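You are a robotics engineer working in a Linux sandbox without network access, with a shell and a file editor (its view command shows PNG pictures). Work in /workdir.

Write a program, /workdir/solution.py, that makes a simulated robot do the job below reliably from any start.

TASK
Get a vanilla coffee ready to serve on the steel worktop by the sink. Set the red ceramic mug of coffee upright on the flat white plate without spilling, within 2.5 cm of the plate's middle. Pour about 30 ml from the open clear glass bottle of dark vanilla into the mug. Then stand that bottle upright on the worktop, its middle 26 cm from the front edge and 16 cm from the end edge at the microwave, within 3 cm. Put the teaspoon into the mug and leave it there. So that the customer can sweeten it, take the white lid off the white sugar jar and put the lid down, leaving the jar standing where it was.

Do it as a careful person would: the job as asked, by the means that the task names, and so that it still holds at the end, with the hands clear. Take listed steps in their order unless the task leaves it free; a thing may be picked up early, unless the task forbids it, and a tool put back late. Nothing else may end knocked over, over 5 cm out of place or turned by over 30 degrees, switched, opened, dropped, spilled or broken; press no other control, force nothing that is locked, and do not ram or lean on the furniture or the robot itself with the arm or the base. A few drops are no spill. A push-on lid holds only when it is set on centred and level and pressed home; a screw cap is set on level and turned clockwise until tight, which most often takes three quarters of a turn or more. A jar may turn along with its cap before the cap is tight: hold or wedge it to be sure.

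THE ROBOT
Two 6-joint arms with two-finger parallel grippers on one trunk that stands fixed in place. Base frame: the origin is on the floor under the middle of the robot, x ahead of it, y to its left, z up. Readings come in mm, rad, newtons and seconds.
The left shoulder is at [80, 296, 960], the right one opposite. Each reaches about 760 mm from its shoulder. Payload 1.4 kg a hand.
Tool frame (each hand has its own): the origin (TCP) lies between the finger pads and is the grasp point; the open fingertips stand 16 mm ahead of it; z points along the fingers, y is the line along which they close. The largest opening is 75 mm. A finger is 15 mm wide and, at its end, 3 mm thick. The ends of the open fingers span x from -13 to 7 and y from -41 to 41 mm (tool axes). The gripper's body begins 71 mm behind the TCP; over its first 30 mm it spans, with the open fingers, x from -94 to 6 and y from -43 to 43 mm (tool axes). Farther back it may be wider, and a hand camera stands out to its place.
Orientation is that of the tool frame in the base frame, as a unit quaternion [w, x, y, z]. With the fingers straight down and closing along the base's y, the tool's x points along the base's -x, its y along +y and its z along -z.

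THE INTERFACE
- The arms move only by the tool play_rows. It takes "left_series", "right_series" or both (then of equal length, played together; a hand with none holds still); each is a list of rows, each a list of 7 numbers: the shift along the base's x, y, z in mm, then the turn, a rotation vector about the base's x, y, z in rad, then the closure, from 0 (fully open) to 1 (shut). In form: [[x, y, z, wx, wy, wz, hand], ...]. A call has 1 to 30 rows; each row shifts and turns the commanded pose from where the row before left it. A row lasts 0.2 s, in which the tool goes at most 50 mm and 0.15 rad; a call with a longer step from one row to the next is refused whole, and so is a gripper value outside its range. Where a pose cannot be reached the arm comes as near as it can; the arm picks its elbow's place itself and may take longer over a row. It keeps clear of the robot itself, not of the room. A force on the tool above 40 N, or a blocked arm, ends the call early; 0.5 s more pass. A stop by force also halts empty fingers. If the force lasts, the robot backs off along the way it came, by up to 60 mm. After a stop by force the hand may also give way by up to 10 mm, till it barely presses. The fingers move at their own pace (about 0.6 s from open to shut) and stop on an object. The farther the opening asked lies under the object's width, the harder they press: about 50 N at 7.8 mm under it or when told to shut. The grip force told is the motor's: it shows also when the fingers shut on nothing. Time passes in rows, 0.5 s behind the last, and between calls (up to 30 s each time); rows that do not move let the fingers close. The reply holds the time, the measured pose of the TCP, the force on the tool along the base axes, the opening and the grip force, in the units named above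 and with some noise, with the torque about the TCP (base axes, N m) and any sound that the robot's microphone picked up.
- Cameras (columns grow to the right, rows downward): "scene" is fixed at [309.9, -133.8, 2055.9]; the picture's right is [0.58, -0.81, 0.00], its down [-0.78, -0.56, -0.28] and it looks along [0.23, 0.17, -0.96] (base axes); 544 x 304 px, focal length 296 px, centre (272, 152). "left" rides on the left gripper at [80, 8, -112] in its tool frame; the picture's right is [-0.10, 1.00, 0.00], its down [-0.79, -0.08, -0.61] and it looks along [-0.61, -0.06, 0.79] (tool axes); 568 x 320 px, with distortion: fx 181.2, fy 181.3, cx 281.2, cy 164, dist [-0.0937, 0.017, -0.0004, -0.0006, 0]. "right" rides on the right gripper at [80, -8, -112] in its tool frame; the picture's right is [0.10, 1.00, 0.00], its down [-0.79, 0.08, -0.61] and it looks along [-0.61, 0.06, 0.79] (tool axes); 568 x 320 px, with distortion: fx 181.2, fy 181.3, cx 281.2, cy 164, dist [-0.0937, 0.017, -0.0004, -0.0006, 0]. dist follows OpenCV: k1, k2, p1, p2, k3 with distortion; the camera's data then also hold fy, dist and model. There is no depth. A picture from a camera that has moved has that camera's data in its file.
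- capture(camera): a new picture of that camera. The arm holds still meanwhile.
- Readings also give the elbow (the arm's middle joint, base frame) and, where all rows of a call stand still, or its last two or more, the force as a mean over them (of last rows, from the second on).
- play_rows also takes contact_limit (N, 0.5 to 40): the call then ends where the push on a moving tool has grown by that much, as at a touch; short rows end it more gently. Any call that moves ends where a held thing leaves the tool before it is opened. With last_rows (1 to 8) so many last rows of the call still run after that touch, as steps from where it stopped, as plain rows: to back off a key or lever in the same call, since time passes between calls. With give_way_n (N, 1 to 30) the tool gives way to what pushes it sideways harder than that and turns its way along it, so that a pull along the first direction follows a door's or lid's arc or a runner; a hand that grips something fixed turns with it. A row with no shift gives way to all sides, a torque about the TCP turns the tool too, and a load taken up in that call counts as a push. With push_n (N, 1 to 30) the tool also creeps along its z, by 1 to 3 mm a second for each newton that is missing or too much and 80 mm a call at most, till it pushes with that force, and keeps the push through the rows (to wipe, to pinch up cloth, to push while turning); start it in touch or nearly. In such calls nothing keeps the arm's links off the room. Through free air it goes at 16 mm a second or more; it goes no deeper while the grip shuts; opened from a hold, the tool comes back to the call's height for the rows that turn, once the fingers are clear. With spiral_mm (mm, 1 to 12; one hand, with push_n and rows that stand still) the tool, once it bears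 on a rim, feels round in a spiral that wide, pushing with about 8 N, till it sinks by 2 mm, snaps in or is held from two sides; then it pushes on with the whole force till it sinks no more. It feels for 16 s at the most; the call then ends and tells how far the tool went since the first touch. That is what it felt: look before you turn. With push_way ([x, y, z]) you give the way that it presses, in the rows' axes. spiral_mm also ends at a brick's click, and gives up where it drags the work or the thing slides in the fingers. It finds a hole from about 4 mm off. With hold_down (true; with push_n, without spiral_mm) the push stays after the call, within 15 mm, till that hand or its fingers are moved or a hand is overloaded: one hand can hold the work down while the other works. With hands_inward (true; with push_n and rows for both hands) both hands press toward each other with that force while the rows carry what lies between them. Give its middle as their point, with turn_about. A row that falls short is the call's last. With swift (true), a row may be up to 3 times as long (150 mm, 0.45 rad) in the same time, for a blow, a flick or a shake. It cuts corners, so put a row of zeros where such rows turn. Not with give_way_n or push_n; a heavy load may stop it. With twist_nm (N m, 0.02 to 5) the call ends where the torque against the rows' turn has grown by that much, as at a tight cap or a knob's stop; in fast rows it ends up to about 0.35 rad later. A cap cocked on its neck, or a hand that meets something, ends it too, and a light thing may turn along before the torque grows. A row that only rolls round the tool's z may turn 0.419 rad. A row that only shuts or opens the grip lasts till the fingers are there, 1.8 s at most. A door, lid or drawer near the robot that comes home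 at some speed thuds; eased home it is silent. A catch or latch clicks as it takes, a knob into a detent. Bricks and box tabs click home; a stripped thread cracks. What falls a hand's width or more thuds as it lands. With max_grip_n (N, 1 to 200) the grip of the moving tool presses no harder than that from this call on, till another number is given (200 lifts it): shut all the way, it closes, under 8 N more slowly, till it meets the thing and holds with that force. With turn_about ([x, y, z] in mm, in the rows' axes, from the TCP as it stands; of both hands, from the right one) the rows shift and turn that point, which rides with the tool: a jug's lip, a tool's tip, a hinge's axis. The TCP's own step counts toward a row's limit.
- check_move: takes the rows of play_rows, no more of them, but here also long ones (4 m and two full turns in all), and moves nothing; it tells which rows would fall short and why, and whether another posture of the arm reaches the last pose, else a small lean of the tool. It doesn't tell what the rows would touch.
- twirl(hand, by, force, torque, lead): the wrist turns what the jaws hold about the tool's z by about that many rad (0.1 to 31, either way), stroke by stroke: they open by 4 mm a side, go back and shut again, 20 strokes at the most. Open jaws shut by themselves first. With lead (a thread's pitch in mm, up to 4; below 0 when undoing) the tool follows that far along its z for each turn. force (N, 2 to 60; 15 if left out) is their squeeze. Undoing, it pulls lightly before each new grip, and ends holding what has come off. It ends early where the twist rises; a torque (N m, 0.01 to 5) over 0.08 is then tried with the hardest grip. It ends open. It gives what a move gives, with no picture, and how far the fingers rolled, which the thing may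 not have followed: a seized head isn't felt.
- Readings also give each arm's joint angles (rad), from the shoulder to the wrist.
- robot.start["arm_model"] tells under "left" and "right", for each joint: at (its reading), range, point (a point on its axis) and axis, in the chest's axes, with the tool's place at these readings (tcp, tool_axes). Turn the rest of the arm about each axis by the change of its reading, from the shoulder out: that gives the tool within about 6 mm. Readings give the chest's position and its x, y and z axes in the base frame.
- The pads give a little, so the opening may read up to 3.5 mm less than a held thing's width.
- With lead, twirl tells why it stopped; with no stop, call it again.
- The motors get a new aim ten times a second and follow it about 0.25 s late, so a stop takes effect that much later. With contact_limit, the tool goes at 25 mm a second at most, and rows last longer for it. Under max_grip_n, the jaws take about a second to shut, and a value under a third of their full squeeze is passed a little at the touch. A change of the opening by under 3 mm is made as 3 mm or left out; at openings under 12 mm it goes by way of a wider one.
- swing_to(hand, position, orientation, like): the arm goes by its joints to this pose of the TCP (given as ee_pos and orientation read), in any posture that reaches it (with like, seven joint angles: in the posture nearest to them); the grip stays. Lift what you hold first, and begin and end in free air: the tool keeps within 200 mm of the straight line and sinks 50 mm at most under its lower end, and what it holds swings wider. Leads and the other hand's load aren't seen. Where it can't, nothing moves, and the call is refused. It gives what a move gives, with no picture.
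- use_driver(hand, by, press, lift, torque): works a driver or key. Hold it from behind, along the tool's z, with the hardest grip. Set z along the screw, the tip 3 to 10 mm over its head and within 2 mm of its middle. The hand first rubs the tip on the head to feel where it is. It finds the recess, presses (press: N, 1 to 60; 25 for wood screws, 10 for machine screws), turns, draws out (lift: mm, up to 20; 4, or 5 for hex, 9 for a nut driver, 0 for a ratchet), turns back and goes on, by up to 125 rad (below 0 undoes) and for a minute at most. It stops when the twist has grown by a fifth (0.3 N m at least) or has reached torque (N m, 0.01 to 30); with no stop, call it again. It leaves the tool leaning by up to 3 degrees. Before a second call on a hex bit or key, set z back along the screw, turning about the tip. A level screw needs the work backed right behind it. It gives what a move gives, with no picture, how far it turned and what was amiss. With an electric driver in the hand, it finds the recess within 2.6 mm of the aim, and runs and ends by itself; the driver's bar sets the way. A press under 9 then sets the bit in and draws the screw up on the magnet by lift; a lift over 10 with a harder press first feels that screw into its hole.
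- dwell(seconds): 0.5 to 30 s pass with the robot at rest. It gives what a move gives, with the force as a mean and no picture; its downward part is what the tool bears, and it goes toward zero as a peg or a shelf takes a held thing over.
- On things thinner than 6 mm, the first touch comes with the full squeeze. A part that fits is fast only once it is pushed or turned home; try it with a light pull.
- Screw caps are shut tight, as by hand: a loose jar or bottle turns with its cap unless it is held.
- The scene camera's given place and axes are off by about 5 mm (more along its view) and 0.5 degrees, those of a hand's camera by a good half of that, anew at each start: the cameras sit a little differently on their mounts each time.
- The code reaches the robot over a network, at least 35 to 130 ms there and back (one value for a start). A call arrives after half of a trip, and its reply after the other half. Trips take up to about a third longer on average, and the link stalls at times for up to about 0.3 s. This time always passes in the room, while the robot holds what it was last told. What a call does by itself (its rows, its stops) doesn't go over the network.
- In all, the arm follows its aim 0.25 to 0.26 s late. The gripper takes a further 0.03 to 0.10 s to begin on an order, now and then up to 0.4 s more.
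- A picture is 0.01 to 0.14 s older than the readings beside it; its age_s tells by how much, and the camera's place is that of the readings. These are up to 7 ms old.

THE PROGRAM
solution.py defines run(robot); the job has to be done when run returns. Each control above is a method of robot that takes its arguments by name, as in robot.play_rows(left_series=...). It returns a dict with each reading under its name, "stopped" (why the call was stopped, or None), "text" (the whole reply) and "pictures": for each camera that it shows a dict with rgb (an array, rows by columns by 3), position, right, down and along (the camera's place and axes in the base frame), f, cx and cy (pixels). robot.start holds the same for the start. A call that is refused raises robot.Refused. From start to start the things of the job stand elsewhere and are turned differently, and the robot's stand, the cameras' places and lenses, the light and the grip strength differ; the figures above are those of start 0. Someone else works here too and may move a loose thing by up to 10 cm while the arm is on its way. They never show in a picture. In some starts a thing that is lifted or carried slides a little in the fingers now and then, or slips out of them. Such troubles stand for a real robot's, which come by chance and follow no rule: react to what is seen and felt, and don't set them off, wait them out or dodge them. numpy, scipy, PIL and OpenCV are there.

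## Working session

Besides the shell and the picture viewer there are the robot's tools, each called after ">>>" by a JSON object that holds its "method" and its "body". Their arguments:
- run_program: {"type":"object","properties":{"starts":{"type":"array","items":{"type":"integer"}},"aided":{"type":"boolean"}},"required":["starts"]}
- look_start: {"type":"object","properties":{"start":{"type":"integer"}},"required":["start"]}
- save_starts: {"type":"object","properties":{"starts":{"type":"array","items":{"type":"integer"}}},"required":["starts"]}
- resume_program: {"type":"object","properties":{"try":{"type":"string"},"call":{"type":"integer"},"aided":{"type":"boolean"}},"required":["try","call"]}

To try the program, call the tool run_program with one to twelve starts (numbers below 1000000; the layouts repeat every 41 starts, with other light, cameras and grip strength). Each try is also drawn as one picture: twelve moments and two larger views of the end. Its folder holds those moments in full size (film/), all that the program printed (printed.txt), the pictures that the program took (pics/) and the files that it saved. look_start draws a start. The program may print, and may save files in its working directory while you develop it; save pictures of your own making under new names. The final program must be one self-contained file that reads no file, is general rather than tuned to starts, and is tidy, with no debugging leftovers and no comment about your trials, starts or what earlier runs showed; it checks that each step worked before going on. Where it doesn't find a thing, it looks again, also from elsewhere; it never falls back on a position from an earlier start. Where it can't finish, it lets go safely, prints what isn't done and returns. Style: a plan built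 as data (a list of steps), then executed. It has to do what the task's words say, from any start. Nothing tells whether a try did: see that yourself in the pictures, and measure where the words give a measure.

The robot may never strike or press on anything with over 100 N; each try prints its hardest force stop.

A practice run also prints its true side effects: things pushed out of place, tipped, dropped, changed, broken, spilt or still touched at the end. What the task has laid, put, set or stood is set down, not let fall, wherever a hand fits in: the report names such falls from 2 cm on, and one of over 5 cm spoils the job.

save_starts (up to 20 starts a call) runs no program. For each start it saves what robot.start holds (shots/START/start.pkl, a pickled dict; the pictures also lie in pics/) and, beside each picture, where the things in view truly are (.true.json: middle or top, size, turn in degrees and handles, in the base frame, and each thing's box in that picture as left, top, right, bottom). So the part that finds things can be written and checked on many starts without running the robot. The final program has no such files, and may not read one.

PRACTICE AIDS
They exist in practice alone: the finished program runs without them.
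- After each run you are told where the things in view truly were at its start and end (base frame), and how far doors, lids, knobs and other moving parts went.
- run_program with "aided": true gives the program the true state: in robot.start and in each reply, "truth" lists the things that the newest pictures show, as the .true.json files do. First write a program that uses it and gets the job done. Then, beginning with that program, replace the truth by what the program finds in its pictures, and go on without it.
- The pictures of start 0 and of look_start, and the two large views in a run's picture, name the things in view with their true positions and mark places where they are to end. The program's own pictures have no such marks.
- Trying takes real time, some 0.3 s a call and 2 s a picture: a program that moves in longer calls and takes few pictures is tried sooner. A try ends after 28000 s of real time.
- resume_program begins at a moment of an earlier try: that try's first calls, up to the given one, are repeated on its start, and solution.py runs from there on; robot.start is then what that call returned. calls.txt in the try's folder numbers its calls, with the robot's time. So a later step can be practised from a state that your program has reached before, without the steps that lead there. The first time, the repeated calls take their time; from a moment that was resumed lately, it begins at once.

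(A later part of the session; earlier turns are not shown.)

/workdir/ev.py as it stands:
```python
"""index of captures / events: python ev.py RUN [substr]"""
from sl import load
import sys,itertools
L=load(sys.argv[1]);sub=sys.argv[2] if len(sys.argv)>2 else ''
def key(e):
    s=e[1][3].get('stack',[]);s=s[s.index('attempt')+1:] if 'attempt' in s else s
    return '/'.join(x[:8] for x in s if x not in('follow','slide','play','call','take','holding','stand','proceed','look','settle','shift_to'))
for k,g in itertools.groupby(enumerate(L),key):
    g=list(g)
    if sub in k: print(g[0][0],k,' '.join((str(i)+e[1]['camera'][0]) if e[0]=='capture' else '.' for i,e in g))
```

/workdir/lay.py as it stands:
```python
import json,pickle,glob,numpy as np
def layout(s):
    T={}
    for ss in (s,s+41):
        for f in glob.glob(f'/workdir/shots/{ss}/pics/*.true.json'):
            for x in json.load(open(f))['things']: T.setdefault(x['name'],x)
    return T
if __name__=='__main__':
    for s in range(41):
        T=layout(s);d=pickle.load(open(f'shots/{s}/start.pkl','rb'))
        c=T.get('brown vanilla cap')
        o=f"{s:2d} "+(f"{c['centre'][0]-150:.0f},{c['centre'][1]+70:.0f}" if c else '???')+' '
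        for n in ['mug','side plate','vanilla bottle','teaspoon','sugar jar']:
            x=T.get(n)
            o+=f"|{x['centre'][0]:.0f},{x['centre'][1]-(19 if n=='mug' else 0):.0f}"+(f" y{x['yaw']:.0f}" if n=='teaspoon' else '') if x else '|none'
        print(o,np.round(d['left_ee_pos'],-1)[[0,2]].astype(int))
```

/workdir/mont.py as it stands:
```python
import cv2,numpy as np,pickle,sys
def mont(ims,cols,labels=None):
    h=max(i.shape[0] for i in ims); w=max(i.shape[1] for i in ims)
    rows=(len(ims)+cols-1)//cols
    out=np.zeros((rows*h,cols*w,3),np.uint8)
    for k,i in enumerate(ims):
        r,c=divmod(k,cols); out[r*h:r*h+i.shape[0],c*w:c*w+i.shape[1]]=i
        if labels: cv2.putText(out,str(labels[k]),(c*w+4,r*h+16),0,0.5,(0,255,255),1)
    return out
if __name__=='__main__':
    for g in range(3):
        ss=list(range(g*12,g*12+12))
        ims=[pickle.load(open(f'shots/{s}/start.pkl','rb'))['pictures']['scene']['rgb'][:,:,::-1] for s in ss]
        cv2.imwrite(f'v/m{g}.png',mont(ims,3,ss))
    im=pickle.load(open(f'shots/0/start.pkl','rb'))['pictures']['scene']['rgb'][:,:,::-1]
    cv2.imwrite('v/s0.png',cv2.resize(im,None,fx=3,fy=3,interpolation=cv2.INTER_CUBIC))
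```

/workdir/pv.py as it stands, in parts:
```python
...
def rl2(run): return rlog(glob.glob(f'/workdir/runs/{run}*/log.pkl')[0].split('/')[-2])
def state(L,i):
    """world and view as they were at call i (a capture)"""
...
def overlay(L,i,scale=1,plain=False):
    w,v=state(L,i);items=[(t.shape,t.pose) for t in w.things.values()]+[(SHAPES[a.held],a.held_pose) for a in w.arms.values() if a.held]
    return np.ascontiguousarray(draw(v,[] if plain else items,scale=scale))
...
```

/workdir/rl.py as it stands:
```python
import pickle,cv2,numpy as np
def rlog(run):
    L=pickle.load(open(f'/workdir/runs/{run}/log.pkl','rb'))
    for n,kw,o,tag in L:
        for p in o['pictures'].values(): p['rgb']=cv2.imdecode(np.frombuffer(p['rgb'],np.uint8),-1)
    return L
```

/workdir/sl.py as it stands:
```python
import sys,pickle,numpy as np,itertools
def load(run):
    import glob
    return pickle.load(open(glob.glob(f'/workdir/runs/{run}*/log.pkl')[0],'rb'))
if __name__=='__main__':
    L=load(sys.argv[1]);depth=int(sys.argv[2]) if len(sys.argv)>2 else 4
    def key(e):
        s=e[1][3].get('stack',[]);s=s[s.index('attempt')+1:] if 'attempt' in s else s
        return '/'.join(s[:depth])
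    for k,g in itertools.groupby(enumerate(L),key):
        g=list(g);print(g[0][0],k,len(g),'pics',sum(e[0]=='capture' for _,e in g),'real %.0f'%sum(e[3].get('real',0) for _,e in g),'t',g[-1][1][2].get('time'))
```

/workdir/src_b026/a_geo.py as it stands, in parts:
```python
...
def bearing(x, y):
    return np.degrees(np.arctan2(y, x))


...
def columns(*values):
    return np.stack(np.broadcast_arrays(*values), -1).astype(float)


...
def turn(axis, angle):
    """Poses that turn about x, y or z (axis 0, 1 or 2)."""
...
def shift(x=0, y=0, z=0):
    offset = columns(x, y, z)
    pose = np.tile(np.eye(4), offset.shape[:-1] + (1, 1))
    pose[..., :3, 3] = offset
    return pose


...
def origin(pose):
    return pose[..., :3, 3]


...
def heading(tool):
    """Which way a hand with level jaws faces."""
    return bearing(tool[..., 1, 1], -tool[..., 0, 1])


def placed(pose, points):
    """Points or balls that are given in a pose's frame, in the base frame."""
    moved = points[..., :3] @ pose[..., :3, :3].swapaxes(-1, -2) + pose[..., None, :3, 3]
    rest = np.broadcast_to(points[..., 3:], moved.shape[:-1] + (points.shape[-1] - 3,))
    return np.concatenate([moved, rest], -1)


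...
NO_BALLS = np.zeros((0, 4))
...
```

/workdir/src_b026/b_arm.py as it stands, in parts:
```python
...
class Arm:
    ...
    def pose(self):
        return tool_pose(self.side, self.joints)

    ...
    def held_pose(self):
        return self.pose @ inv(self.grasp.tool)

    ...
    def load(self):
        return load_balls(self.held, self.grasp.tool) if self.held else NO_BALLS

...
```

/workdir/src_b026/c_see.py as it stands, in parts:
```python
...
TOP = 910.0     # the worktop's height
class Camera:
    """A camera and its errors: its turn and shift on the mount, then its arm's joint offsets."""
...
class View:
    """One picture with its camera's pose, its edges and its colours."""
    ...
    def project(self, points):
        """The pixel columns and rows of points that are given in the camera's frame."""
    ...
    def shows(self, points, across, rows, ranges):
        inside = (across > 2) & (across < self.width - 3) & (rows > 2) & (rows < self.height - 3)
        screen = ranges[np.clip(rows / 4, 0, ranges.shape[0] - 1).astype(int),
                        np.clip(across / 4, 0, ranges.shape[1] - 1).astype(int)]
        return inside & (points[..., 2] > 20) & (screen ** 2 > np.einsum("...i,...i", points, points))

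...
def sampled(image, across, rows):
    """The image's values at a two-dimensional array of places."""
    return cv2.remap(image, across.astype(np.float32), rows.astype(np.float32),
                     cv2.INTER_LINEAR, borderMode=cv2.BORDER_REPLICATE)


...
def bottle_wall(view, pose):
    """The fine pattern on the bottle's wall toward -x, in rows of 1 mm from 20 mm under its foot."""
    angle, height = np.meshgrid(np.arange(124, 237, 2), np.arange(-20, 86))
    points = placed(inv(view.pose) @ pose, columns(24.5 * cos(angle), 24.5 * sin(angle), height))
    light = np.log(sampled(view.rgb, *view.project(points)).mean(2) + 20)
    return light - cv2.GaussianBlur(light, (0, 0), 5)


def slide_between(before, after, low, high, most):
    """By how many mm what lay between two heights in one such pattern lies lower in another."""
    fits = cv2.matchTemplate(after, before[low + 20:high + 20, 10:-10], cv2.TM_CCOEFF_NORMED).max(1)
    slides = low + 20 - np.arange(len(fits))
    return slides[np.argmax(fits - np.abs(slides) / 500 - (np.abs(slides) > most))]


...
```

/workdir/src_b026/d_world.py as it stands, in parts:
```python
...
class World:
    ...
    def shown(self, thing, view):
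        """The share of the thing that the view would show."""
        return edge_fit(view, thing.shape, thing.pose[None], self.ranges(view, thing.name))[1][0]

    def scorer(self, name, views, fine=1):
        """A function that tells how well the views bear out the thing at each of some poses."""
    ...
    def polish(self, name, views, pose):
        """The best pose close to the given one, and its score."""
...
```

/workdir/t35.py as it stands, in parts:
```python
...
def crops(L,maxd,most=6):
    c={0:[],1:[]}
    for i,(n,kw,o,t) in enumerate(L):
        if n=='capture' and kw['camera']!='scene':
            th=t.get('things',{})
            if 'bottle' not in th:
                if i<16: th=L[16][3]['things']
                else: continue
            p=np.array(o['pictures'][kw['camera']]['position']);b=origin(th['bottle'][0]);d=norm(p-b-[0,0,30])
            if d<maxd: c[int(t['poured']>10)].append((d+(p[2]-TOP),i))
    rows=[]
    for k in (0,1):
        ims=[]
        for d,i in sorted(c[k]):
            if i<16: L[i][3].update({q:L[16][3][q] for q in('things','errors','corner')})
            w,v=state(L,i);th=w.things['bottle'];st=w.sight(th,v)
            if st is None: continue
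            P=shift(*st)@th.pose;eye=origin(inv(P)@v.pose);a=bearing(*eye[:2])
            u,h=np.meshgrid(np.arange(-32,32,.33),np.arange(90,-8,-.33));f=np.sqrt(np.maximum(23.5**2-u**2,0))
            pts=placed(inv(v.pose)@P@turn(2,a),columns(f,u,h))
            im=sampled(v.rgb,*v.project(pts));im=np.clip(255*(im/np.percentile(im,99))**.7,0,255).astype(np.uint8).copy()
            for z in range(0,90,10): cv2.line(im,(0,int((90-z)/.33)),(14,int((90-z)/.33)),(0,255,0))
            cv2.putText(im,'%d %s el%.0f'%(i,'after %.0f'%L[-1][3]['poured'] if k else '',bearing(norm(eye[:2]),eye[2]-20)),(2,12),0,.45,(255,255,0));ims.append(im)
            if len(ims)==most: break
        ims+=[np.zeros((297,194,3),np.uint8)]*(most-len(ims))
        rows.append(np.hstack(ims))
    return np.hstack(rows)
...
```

```bash
cd /workdir && cat > t50.py <<'E'
"""looks at a thing: python t50.py RUN name"""
from pv import *
L=rl2(sys.argv[1]);name=sys.argv[2];i=0
while i<len(L):
    if L[i][0]=='capture' and 'look' in L[i][3]['stack']:
        j=i
        while j<len(L) and L[j][0]=='capture' and 'look' in L[j][3]['stack'] and j<i+3 and (j==i or L[j][1]['camera'] not in [L[k][1]['camera'] for k in range(i,j)]): j+=1
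        if name in L[i][3]['things'] and j-i==3 and int(sys.argv[3])<=i<=int(sys.argv[4]):
            vs=[state(L,k)[1] for k in range(i,j)];w=state(L,i)[0];t=w.things[name]
            sh=[w.shown(t,v) for v in vs];use=[v for v,s in zip(vs,sh) if s>.5]
            s='%d %s %s %s shown %s'%(i,L[i][3]['stack'][-5:-4],origin(t.pose)[:2].round(),t.seen,np.round(sh,2))
            if use:
                p,sc=w.polish(name,use,t.pose);s+=' at %.2f polished %.2f by %s'%(w.scorer(name,use,2)(t.pose[None])[0],sc,(origin(p)-origin(t.pose))[:2].round())
                s+=' single '+str([round(float(w.polish(name,[v],t.pose)[1]),2) for v in use])
            print(s)
        i=j
    else: i+=1
E
python t50.py 026_start849 mug 40 295; python t50.py 026_start828 mug 80 245; python ev.py 026_start849 | sed -n '76,104p' | cut -c1-130
```

```text
43 ['run'] [694. -53.] False shown [0.9 0.4 0.7] at 0.44 polished 0.53 by [ 0. -8.] single [0.29, 0.82]
65 ['pour'] [694. -60.] True shown [1.  0.5 0.7] at 0.51 polished 0.53 by [-2. -2.] single [0.29, 0.83]
81 ['pour'] [694. -60.] True shown [1.  0.5 0. ] at 0.23 polished 0.26 by [-3. -6.] single [0.26]
85 ['pour'] [694. -60.] False shown [1.  0.5 0.3] at 0.23 polished 0.30 by [-2. 10.] single [0.3]
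88 ['run'] [720. -53.] True shown [0.8 0.5 0.4] at 0.38 polished 0.38 by [0. 0.] single [0.38]
98 ['holding'] [720. -53.] True shown [0.8 0.4 0.3] at 0.38 polished 0.38 by [0. 0.] single [0.38]
113 ['pour'] [720. -53.] True shown [0.8 0.4 0.5] at 0.37 polished 0.37 by [0. 0.] single [0.37]
116 ['run'] [720. -53.] True shown [0.8 0.4 0.4] at 0.37 polished 0.37 by [0. 0.] single [0.37]
126 ['holding'] [720. -53.] True shown [0.8 0.4 0.7] at 0.53 polished 0.54 by [-4. -0.] single [0.37, 0.74]
141 ['pour'] [720. -53.] True shown [0.8 0.5 0.6] at 0.61 polished 0.61 by [1. 1.] single [0.38, 0.83]
145 ['pour'] [720. -53.] True shown [0.8 0.5 0.6] at 0.61 polished 0.66 by [ 1. -1.] single [0.35, 0.98]
191 ['run'] [720. -53.] True shown [0.8 0.5 0.6] at 0.59 polished 0.66 by [2. 1.] single [0.36, 0.95]
201 ['holding'] [720. -53.] True shown [0.8 0.5 0.4] at 0.38 polished 0.37 by [-0.  0.] single [0.37]
228 ['run'] [720. -53.] True shown [0.8 0.4 0.7] at 0.56 polished 0.56 by [-4.  0.] single [0.37, 0.77]
263 ['dip_spoon'] [719. -53.] True shown [0.8 0.3 0.7] at 0.54 polished 0.56 by [-1. -1.] single [0.36, 0.77]
278 ['dip_spoon'] [719. -53.] True shown [0.8 0.3 0.7] at 0.48 polished 0.62 by [2. 5.] single [0.36, 0.93]
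282 ['dip_spoon'] [719. -53.] True shown [0.8 0.3 0.3] at 0.29 polished 0.34 by [3. 1.] single [0.34]
286 ['dip_spoon'] [719. -53.] False shown [0.7 0.3 0. ] at 0.30 polished 0.33 by [-0. -1.] single [0.33]
289 ['run'] [719. -53.] False shown [0.7 0.3 0. ] at 0.29 polished 0.33 by [-1. -2.] single [0.33]
292 ['run'] [719. -53.] False shown [0.7 0.3 0. ] at 0.28 polished 0.32 by [-0. -2.] single [0.32]
295 ['run'] [719. -53.] False shown [0.7 0.3 0. ] at 0.28 polished 0.32 by [-0. -2.] single [0.32]
89 ['run'] [687.  56.] False shown [0.9 0.7 0.7] at 0.61 polished 0.71 by [ 3. -5.] single [0.56, 0.88, 0.72]
146 ['run'] [690.  51.] True shown [0.8 0.6 0.7] at 0.70 polished 0.78 by [4. 2.] single [0.54, 1.17, 0.78]
157 ['run'] [690.  51.] True shown [0.8 0.7 0.7] at 0.69 polished 0.70 by [1. 1.] single [0.56, 0.88, 0.77]
179 ['dip_spoon'] [690.  51.] True shown [0.8 0.7 0.7] at 0.69 polished 0.70 by [0. 1.] single [0.56, 0.77, 0.77]
202 ['dip_spoon'] [690.  51.] True shown [0.4 0.  0.7] at 0.67 polished 0.77 by [-23. -18.] single [0.77]
205 ['run'] [667.  33.] True shown [0.2 0.  0.7] at 0.78 polished 0.88 by [-7. -1.] single [0.88]
208 ['run'] [667.  33.] True shown [0.2 0.  0.7] at 0.77 polished 0.87 by [-8. -2.] single [0.87]
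211 ['run'] [667.  33.] True shown [0.2 0.  0.7] at 0.77 polished 0.87 by [-8. -2.] single [0.87]
214 ['run'] [667.  33.] True shown [0.2 0.  0.7] at 0.76 polished 0.85 by [-2.  1.] single [0.85]
217 ['run'] [667.  33.] True shown [0.2 0.  0.7] at 0.76 polished 0.86 by [-2.  1.] single [0.86]
220 ['run'] [667.  33.] True shown [0.2 0.  0.7] at 0.76 polished 0.86 by [-9. -1.] single [0.86]
223 ['run'] [667.  33.] True shown [0.2 0.  0.7] at 0.76 polished 0.85 by [-3.  0.] single [0.85]
226 ['run'] [667.  33.] True shown [0.2 0.  0.7] at 0.76 polished 0.85 by [-2.  1.] single [0.85]
230 ['dip_spoon'] [667.  33.] True shown [0.4 0.  0.7] at 0.74 polished 0.84 by [-8. -0.] single [0.84]
239 ['run'] [667.  33.] True shown [0.8 0.7 0.6] at 0.31 polished 0.36 by [-2.  2.] single [0.15, 0.77, 0.82]
199 stand_bo/put_asid/set_down/let_go .
200 stand_bo/put_asid/review/park/travel .
201 stand_bo/put_asid/review 201s 202l 203r
204 stand_bo/pick/close_on/travel . 205l 206s . 208l 209s . 211l
212 stand_bo/pick/close_on . . .
215 stand_bo/pick/close_on/grip .
216 stand_bo/pick/held_wal 216l
217 stand_bo/pick/lift .
218 stand_bo/set_down/lower/carry . . .
221 stand_bo/set_down/lower/touch_do . . .
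224 stand_bo/set_down/let_go/relax .
225 stand_bo/set_down/let_go/grip .
226 stand_bo/set_down/let_go .
227 review/park/travel .
228 review 228s 229l 230r
231 survey 231s 232l 233r . 235l . 237l . . 240r . 242r .
244 dip_spoo 244s
245 dip_spoo/pick/close_on/travel . 246r . 248r . 250r
251 dip_spoo/pick/close_on .
252 dip_spoo/pick/close_on/touch_do . .
254 dip_spoo/pick/close_on/grip .
255 dip_spoo/pick/lift .
256 dip_spoo/set_down/lower/carry .
257 dip_spoo/set_down/lower/touch_do . .
259 dip_spoo/set_down/let_go/relax .
260 dip_spoo/set_down/let_go/grip .
261 dip_spoo/set_down/let_go .
262 dip_spoo/review/park/travel .
263 dip_spoo/review 263s 264l 265r
```

```bash
cd /workdir && cat dv.py | head -60; cat > t51.py <<'E'
from dv import *
import pickle
A,B=np.meshgrid(np.arange(150,500,4.),np.arange(1250,1800,6.),indexing='ij');S=np.zeros(A.shape);pos=[]
for s in range(0,60):
    st=pickle.load(open(f'shots/{s}/start.pkl','rb'));T=layout(s%41);c=np.array(T['brown vanilla cap']['centre'][:2])+[-150,70]
    v=View(Camera('scene'),st['pictures']['scene'],NO_BALLS);pos.append((origin(v.pose)-[*c,0]).round())
    y=c[1]-np.linspace(50,600,40)
    P=placed(inv(v.pose),columns(c[0]+A.reshape(-1,1),y[None],B.reshape(-1,1)));px=v.project(P)
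    e=sampled(norm(v.edges,axis=2),*px)*v.shows(P,*px,v.screened)
    S+=e.mean(1).reshape(A.shape)
print(np.min(pos,0),np.max(pos,0))
from scipy import ndimage
m=(S==ndimage.maximum_filter(S,9));k=np.argsort(-S[m])[:6];print([(a,b,round(s,1)) for a,b,s in zip(A[m][k],B[m][k],S[m][k])])
cv2.imwrite('v/a.png',cv2.resize((255*(S-S.min())/(S.max()-S.min())).astype(np.uint8).T[::-1],None,fx=4,fy=4))
E
python t51.py | sed 's/np.float64//g'
```

```text
import sys,time,glob
from rl import *
from mont import mont
from lay import layout
for f in sorted(glob.glob('/workdir/src/[a-y]_*.py')): exec(compile(open(f).read(),f,'exec'))
np.set_printoptions(precision=1,suppress=True,linewidth=200)
NAMES={'mug':'mug','plate':'side plate','bottle':'vanilla bottle','jar':'sugar jar','cap':'brown vanilla cap','spoon':'teaspoon','lid':'white sugar lid'}
def truepos(t,n):
    c=np.array(t['centre'][:2],float)
    if n=='mug': c-=19*np.array([cos(t['yaw']),sin(t['yaw'])])
    if n=='spoon': c+=48*np.array([cos(t['yaw']),sin(t['yaw'])])
    return c
class Feed:
    def capture(self,camera): return self.o
def survey_views(run):
    L=rlog(run);readings=dict(L[0][2]);arms=both_arms(None,readings);f=Feed();w=World(f,arms)
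    for n,kw,o,tag in L[1:]:
        if n=='capture': f.o=o;w.take(kw['camera'])
        else: readings.update(o)
    w.adjust((4,3,2,1.5,1,.7,.5,.4))
    return w
def draw(v,items,mask=False,scale=1):
    im=v.rgb[:,:,::-1].astype(np.uint8).copy()
    if mask:
        m=cv2.resize(v.screened,(v.width,v.height),interpolation=0)<9000;im[m]=im[m]//2+np.array([80,40,0],np.uint8)
    im=cv2.resize(im,None,fx=scale,fy=scale,interpolation=cv2.INTER_CUBIC)
    for shape,pose in items:
        local=(inv(v.pose)@pose)[None];eye=origin(inv(local))
        P,_,F=shape.outline(eye,2);P=placed(local,P);F=F>0;a,r=v.project(P)
        for x,y in zip(a[F],r[F]):
            if -9<x<999 and -9<y<999: cv2.circle(im,(int((x+.5)*scale),int((y+.5)*scale)),0 if scale<2 else 1,(0,255,255),-1)
    return im if v.camera.name=='scene' else im[::-1,::-1]
[ -87. -827. 2020.] [ 402.  -17. 2163.]
[((154.0), (1466.0), (20.6)), ((162.0), (1496.0), (20.2)), ((150.0), (1550.0), (20.1)), ((154.0), (1412.0), (20.1)), ((218.0), (1568.0), (18.5)), ((230.0), (1496.0), (18.5))]
```

```bash
cd /workdir && cat > t52.py <<'E'
from dv import *
import pickle
out=[]
for s in range(0,60):
    st=pickle.load(open(f'shots/{s}/start.pkl','rb'));T=layout(s%41);c=np.array(T['brown vanilla cap']['centre'][:2])+[-150,70]
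    v=View(Camera('scene'),st['pictures']['scene'],NO_BALLS);out.append(((origin(v.pose)-[*c,0]).round(),s,v,c))
out.sort(key=lambda o:o[0][0]);print([int(o[0][0]) for o in out]);ims=[]
for p,s,v,c in [out[i] for i in (0,15,30,40,48,52,55,57,59)]:
    im=v.rgb[...,::-1].astype(np.uint8).copy()
    for d in (0,200,300,400,500,600):
        a,r=v.project(placed(inv(v.pose),columns(c[0]+d,c[1]-np.linspace(0,800,9),TOP)))
        for x,y in zip(a,r): cv2.circle(im,(int(x),int(y)),1,(0,0,255) if d!=400 else (0,255,0),-1)
    cv2.putText(im,f'{s} {p}',(2,14),0,.5,(0,255,255));ims.append(im)
cv2.imwrite('v/a.png',np.vstack([np.hstack(ims[i:i+3]) for i in (0,3,6)]))
E
python t52.py
```

```text
[-87, -79, -72, -40, -34, -30, 51, 59, 62, 91, 94, 112, 115, 123, 136, 169, 176, 178, 187, 196, 197, 207, 210, 212, 222, 223, 233, 236, 236, 237, 237, 241, 252, 253, 259, 272, 278, 286, 290, 292, 295, 296, 296, 297, 306, 314, 320, 327, 334, 336, 342, 349, 353, 359, 364, 367, 373, 384, 393, 402]
```

View /workdir/v/a.png

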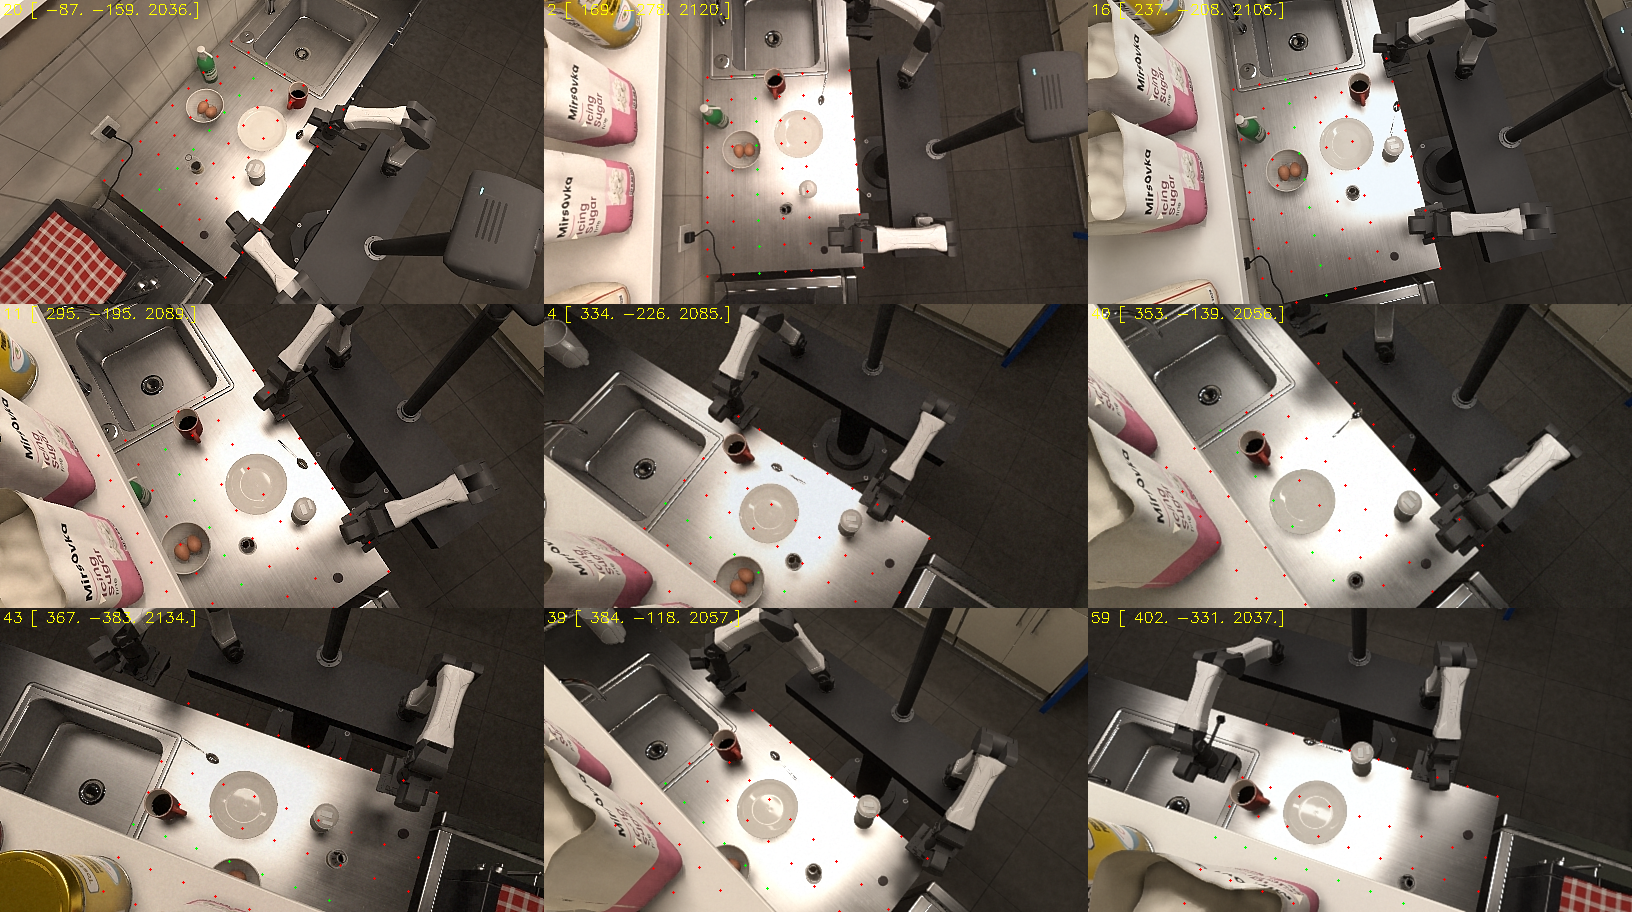

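```bash
cd /workdir && sed -i 's/np.arange(150,500,4.),np.arange(1250,1800,6.)/np.arange(360,420,1.),np.arange(1550,1900,4.)/; s/^    y=c\[1\]/    if pos[-1][0]<230: continue\n    y=c[1]/' t51.py && python t51.py | sed 's/np.float64//g'
```

```text
[ -87. -827. 2020.] [ 402.  -17. 2163.]
[((390.0), (1642.0), (10.8)), ((381.0), (1714.0), (10.2)), ((413.0), (1566.0), (10.0)), ((391.0), (1590.0), (9.8)), ((393.0), (1566.0), (9.8)), ((374.0), (1682.0), (9.1))]
```

```bash
cd /workdir && cat > t53.py <<'E'
from dv import *
import pickle
ims=[]
for s in (16,11,4,49,43,39,59,12,30):
    st=pickle.load(open(f'shots/{s}/start.pkl','rb'));T=layout(s%41);c=np.array(T['brown vanilla cap']['centre'][:2])+[-150,70]
    v=View(Camera('scene'),st['pictures']['scene'],NO_BALLS);im=v.rgb[...,::-1].astype(np.uint8).copy()
    for (d,z),col in (((390,1642),(0,0,255)),((381,1714),(0,255,0)),((374,1682),(255,0,0))):
        a,r=v.project(placed(inv(v.pose),columns(c[0]+d,c[1]-np.linspace(0,800,29),z)))
        for x,y in zip(a,r): cv2.circle(im,(int(x),int(y)),1,col,-1)
    ims.append(im[:,:400])
cv2.imwrite('v/a.png',np.vstack([np.hstack(ims[i:i+3]) for i in (0,3,6)]))
E
python t53.py
```

```text
(no output)
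```

View /workdir/v/a.png

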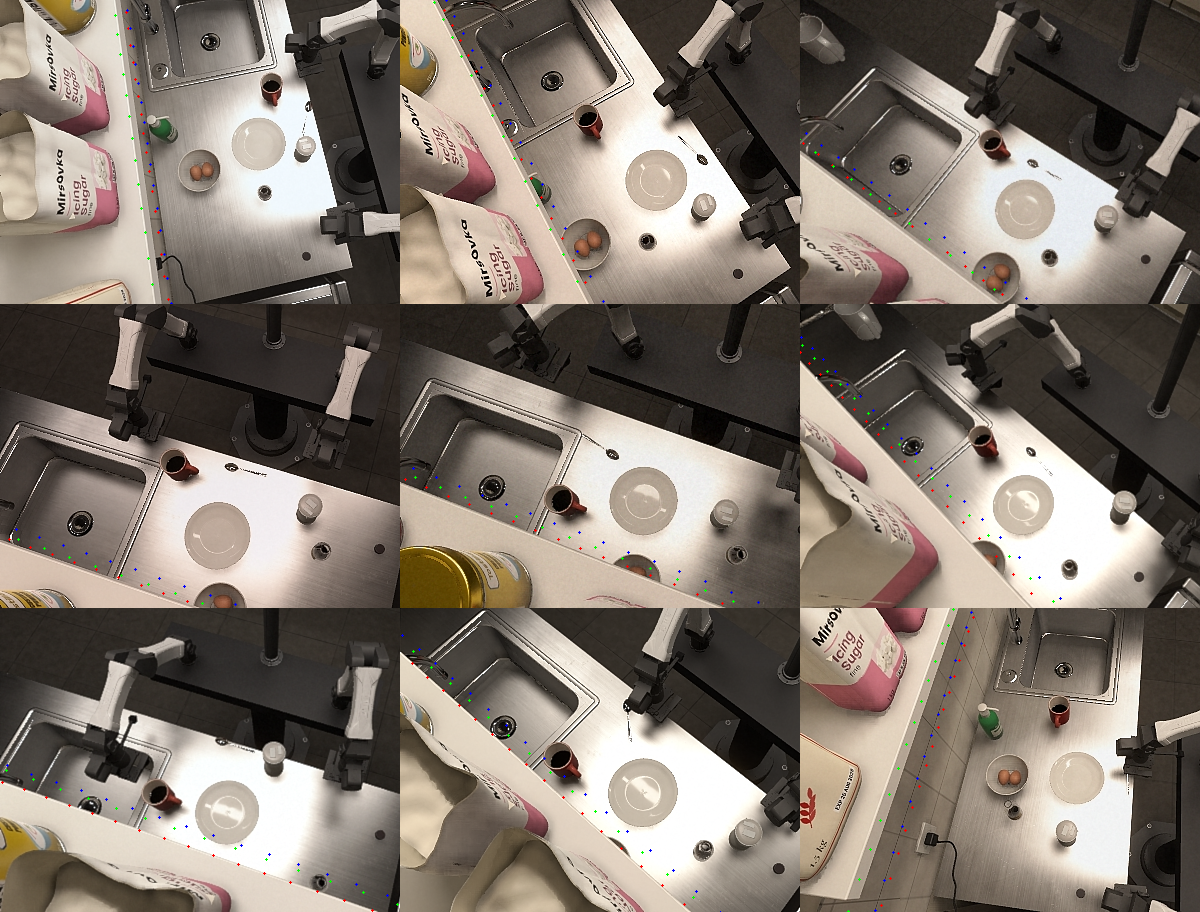

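```bash
cd /workdir && cat > t54.py <<'E'
"""pour summary with slides: python t54.py RUN..."""
from pv import *
def wall(L,i,sd):
    w,v=state(L,i);a=w.arms[sd];return bottle_wall(v,a.held_pose@turn(2,heading(a.grasp.tool)))
for r in sys.argv[1:]:
    L=rl2(r);s=r[-3:]+':'
    for i,(n,kw,o,t) in enumerate(L):
        st=t.get('stack',[])
        if 'held_wall' in st and 'pour' in st:
            W=wall(L,i,kw['camera']);g=t['arms'][kw['camera']]['grasp']
            if 'pick' in st: ref=W;s+=f"\n   {i} {kw['camera'][0]} h{g[2,3]:.0f} p{np.degrees(np.arcsin(-g[2,2])):.0f} F{o.get(kw['camera']+'_finger_force',0):.0f}"
            elif 'check_bottle' in st: s+=f" | {t['tilt']:.1f}° {t['poured']:.1f}ml "+'/'.join(str(slide_between(ref,W,*b,25)) for b in ((-4,16),(54,80)))
            else: s+=f' pre{slide_between(ref,W,30,76,50)}';ref=W
    print(s)
E
python t54.py 026_start824 026_start853 026_start854 026_start857 025_start220; python t54.py 026_start828 026_start838 026_start839 026_start843 026_start845 026_start847 026_start849 026_start851 | grep ml
```

```text
824:
   60 l h75 p17 F0 pre5 | 91.0° 3.9ml -14/-1 | 93.2° 2.0ml -15/-1
   123 l h75 p17 F0 pre1 | 91.0° 0.2ml 3/-3 | 94.0° 12.0ml 2/-4 | 96.2° 23.9ml 2/-1 | 96.8° 24.5ml 2/-1
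   196 r h65 p22 F0 pre0 | 94.2° 23.4ml 2/-1 | 95.2° 23.3ml 2/-3 | 96.2° 27.1ml 2/-2
853:
   117 r h148 p30 F0
   140 r h65 p22 F0 pre-1 | 91.0° 6.1ml 1/0 | 93.2° 11.8ml 2/1 | 95.5° 13.7ml 2/0
   218 l h75 p17 F0 pre0 | 94.1° 15.1ml 2/4 | 96.3° 23.0ml 1/3 | 96.9° 30.2ml 1/3
854:
   54 l h65 p22 F0
   91 r h65 p22 F0 pre0 | 94.0° 8.2ml 2/5
   156 r h65 p22 F0 pre0 | 91.0° 9.7ml 2/3 | 94.0° 16.2ml 3/3 | 96.0° 20.9ml 4/6
   221 r h65 p22 F0 pre0 | 97.1° 19.9ml 0/5
   294 r h58 p28 F0 pre-1 | 94.3° 22.4ml 2/1 | 96.3° 23.1ml 4/9
   367 r h58 p28 F0 pre1 | 94.3° 25.7ml -1/-1 | 95.3° 27.5ml 2/3
857:
   55 l h105 p3 F0
   89 r h75 p17 F0 pre0 | 85.0° 1.1ml 2/1 | 91.0° 5.8ml 3/3 | 93.2° 9.7ml 3/3 | 95.5° 21.3ml 2/4 | 96.4° 24.6ml 2/6
   173 r h65 p22 F0 pre0 | 88.4° 23.5ml 4/9
   221 r h65 p22 F0 pre-1 | 93.4° 24.6ml 0/0 | 94.4° 27.5ml 0/0
220:
   57 l h65 p22 F0 pre-1 | 94.0° 2.5ml 1/4 | 97.0° 9.7ml 3/7
   127 r h75 p17 F0 pre27
   167 r h75 p17 F0 pre0 | 94.0° 17.2ml 1/2 | 95.8° 21.2ml 1/5
   221 l h65 p22 F0 pre-1 | 93.8° 23.7ml 1/0 | 94.8° 26.6ml 1/0
   102 l h75 p17 F0 pre-1 | 94.0° 9.7ml 1/-1 | 96.2° 28.2ml 1/-1
   56 l h65 p22 F0 pre1 | 94.0° 8.2ml 0/-2 | 96.2° 19.9ml 0/-2 | 97.5° 30.0ml 0/0
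   60 l h83 p13 F0 pre0 | 94.0° 14.3ml 0/0 | 96.2° 25.9ml 0/0 | 96.8° 32.0ml -14/1
   58 r h65 p22 F0 pre1 | 91.0° 2.9ml 0/1 | 94.0° 16.8ml 0/0 | 95.8° 29.5ml 0/0
   87 r h75 p17 F0 pre-1 | 91.0° 2.5ml 1/1 | 94.0° 15.2ml 0/0 | 96.2° 28.1ml 0/0
   84 r h65 p22 F0 pre0 | 85.0° -0.4ml 0/0 | 91.0° 6.1ml 0/0 | 93.2° 18.3ml 0/0 | 94.8° 29.8ml 0/0
   138 r h75 p17 F0 pre-1 | 94.0° 8.1ml 1/1 | 96.2° 20.5ml 2/1 | 97.3° 28.5ml 1/1
   79 l h75 p17 F0 pre-2 | 94.0° 10.4ml -5/1 | 96.2° 21.5ml 4/1 | 97.2° 29.5ml 1/1
```

```bash
cd /workdir && sed -i "s/c\[int(t\['poured'\]>10)\].append/(t['poured']==0 or t['poured']>26) and c[int(t['poured']>10)].append/" t35.py && python t35.py 420 4 026_start824 026_start853 026_start854 026_start857
```

```text
(no output)
```

View /workdir/v/a.png

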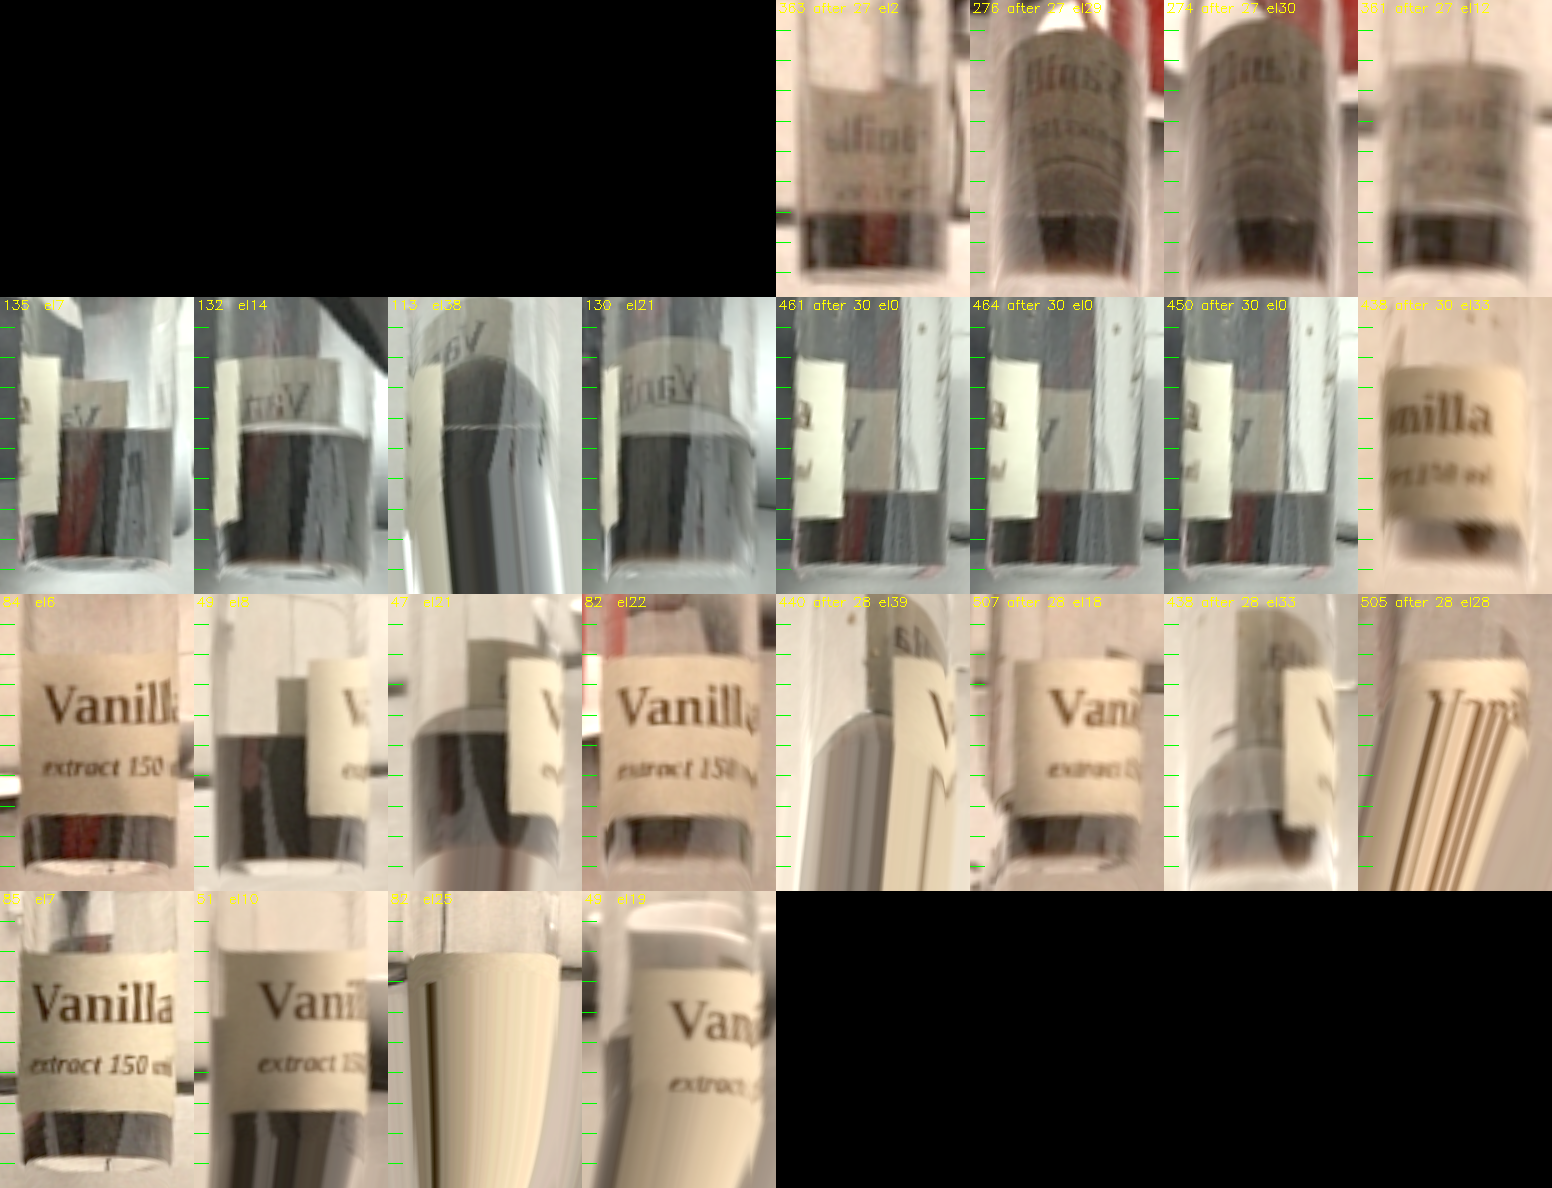

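```bash
cd /workdir && cat > t55.py <<'E'
"""held bottle at every pick and at the last check: python t55.py RUN..."""
from pv import *
rows=[]
for r in sys.argv[1:]:
    L=rl2(r);ims=[]
    ix=[i for i,e in enumerate(L) if 'held_wall' in e[3].get('stack',[])]
    ix=[i for i in ix if 'pick' in L[i][3]['stack'] or i==ix[-1] or 'pick' in L[ix[ix.index(i)+1]][3]['stack'] and L[i][3]['poured']>26]
    for i in ix[:8]:
        w,v=state(L,i);a=w.arms[v.camera.name];P=a.held_pose@turn(2,heading(a.grasp.tool))
        u,h=np.meshgrid(np.arange(-27,27,.33),np.arange(75,-8,-.33));f=np.sqrt(np.maximum(23.5**2-u**2,0))
        im=sampled(v.rgb,*v.project(placed(inv(v.pose)@P,columns(-f,-u,h))));im=np.clip(255*(im/np.percentile(im,99))**.6,0,255).astype(np.uint8).copy()
        for z in range(0,80,10): cv2.line(im,(0,int((75-z)/.33)),(14,int((75-z)/.33)),(0,255,0))
        cv2.putText(im,'%s %d %.0fml'%(r[-3:],i,L[i][3]['poured']),(2,12),0,.45,(255,0,0));ims.append(im)
    rows.append(np.hstack(ims+[0*ims[0]]*(8-len(ims))))
cv2.imwrite('v/a.png',np.vstack(rows)[...,::-1])
E
python t55.py 026_start824 026_start854 026_start857 025_start220
```

```text
(no output)
```

View /workdir/v/a.png

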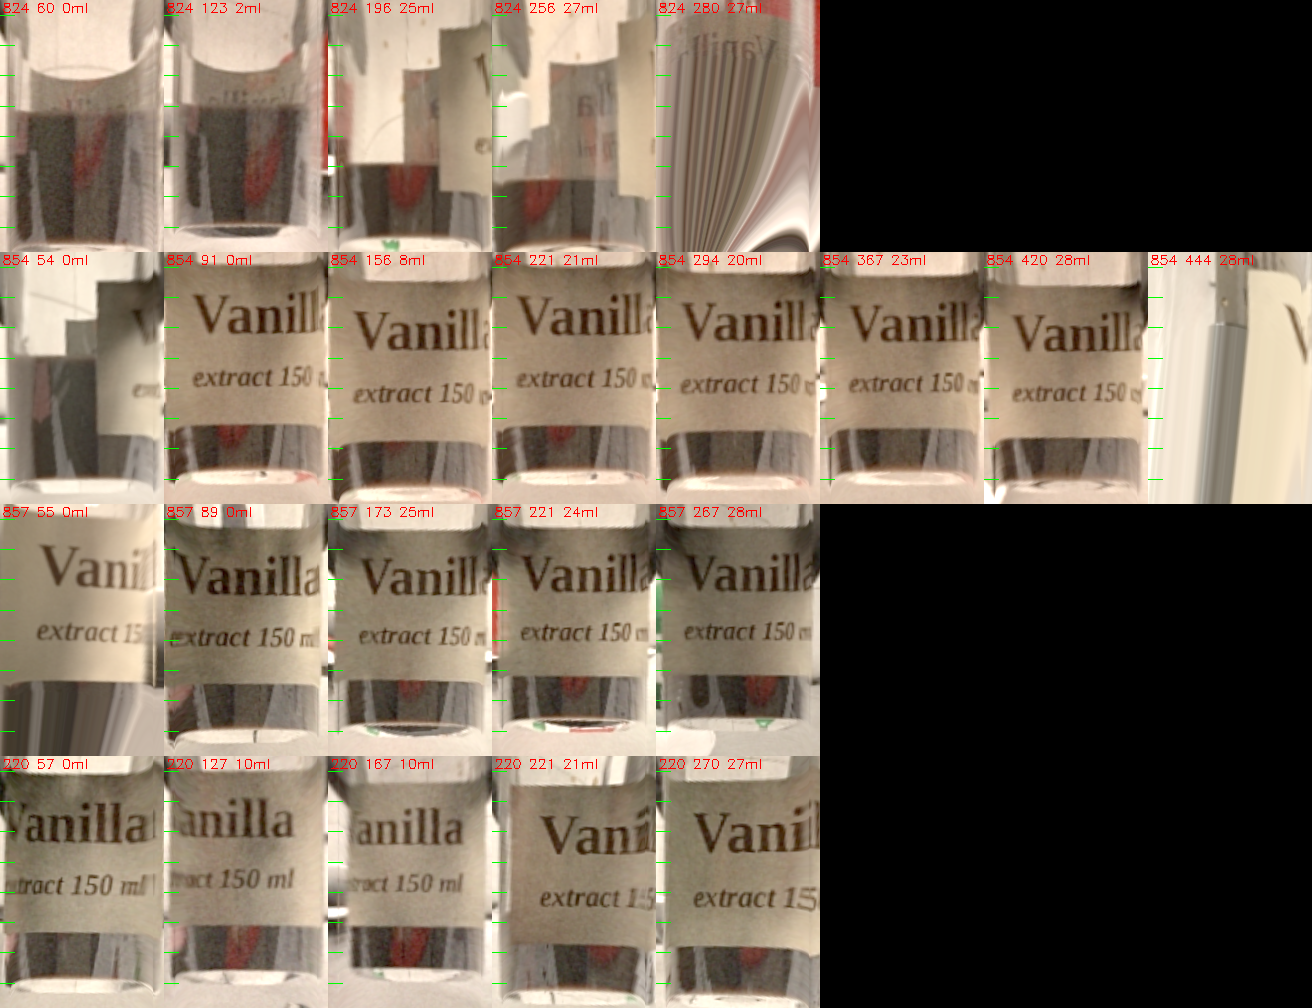

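```bash
cd /workdir && cat > t56.py <<'E'
"""spoon grasps: python t56.py RUN..."""
from pv import *
ims=[];lab=[]
for r in sys.argv[1:]:
    L=rl2(r)
    for i,(n,kw,o,t) in enumerate(L):
        st=t.get('stack',[])
        if 'dip_spoon' in st and 'close_on' in st and 'grip' in st:
            sd=t['side'];g=t['grasp'];c=max(k for k in range(i) if L[k][0]=='capture' and L[k][1]['camera']==sd)
            P=t['things']['spoon'][0];w,_=state(L,i);a=w.arms[sd];T=inv(P)@a.pose;tip=T@shift(7,0,16)
            print(r[-3:],i,sd,'pitch %.0f'%np.degrees(np.arcsin(-g[2,2])),'spoon',origin(P)[:2].round(),'%.0f'%bearing(*P[:2,0]),'tip in spoon frame',origin(tip).round(1),'wanted',origin(g@shift(7,0,16)).round(1),'opening %.1f'%o[sd+'_opening'],'touch calls',sum('touch_down' in L[k][3]['stack'] for k in range(c,i)))
            ims.append(overlay(L,c,1));lab.append(c)
cv2.imwrite('v/a.png',mont(ims,3,lab))
E
python t56.py 026_start853 026_start843 026_start857
```

```text
853 306 right pitch 70 spoon [ 311. -220.] -83 tip in spoon frame [-101.8    7.3    1.2] wanted [-103.    0.    0.] opening 22.1 touch calls 2
853 337 right pitch 70 spoon [ 305. -220.] -84 tip in spoon frame [-101.4    8.2    1.9] wanted [-103.    0.    0.] opening 19.6 touch calls 2
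853 369 right pitch 70 spoon [ 305. -219.] -84 tip in spoon frame [-101.4    7.1    1.6] wanted [-103.    0.    0.] opening 16.7 touch calls 2
853 401 right pitch 70 spoon [ 305. -218.] -84 tip in spoon frame [-101.3    6.4    1.9] wanted [-103.    0.    0.] opening 12.8 touch calls 2
843 137 right pitch 90 spoon [ 334. -110.] 106 tip in spoon frame [-75.9  -1.5  -0.5] wanted [-79.  -0.   0.] opening 0.0 touch calls 2
843 168 right pitch 70 spoon [ 396. -179.] 105 tip in spoon frame [-103.3   -4.6    6.7] wanted [-103.    0.    0.] opening 0.8 touch calls 2
843 200 right pitch 70 spoon [ 410. -176.] 100 tip in spoon frame [-101.5   -2.3   -1.5] wanted [-103.    0.    0.] opening 7.6 touch calls 2
857 307 right pitch 70 spoon [ 594. -451.] -43 tip in spoon frame [-84.7   0.9  -1.8] wanted [-82.   0.   0.] opening 7.0 touch calls 2
857 328 right pitch 70 spoon [ 400. -375.] -87 tip in spoon frame [-92.7  -1.5   0.4] wanted [-103.    0.    0.] opening 0.0 touch calls 2
857 359 right pitch 90 spoon [ 409. -446.] -88 tip in spoon frame [-73.7   1.3   0.7] wanted [-79.  -0.   0.] opening 6.8 touch calls 2
```

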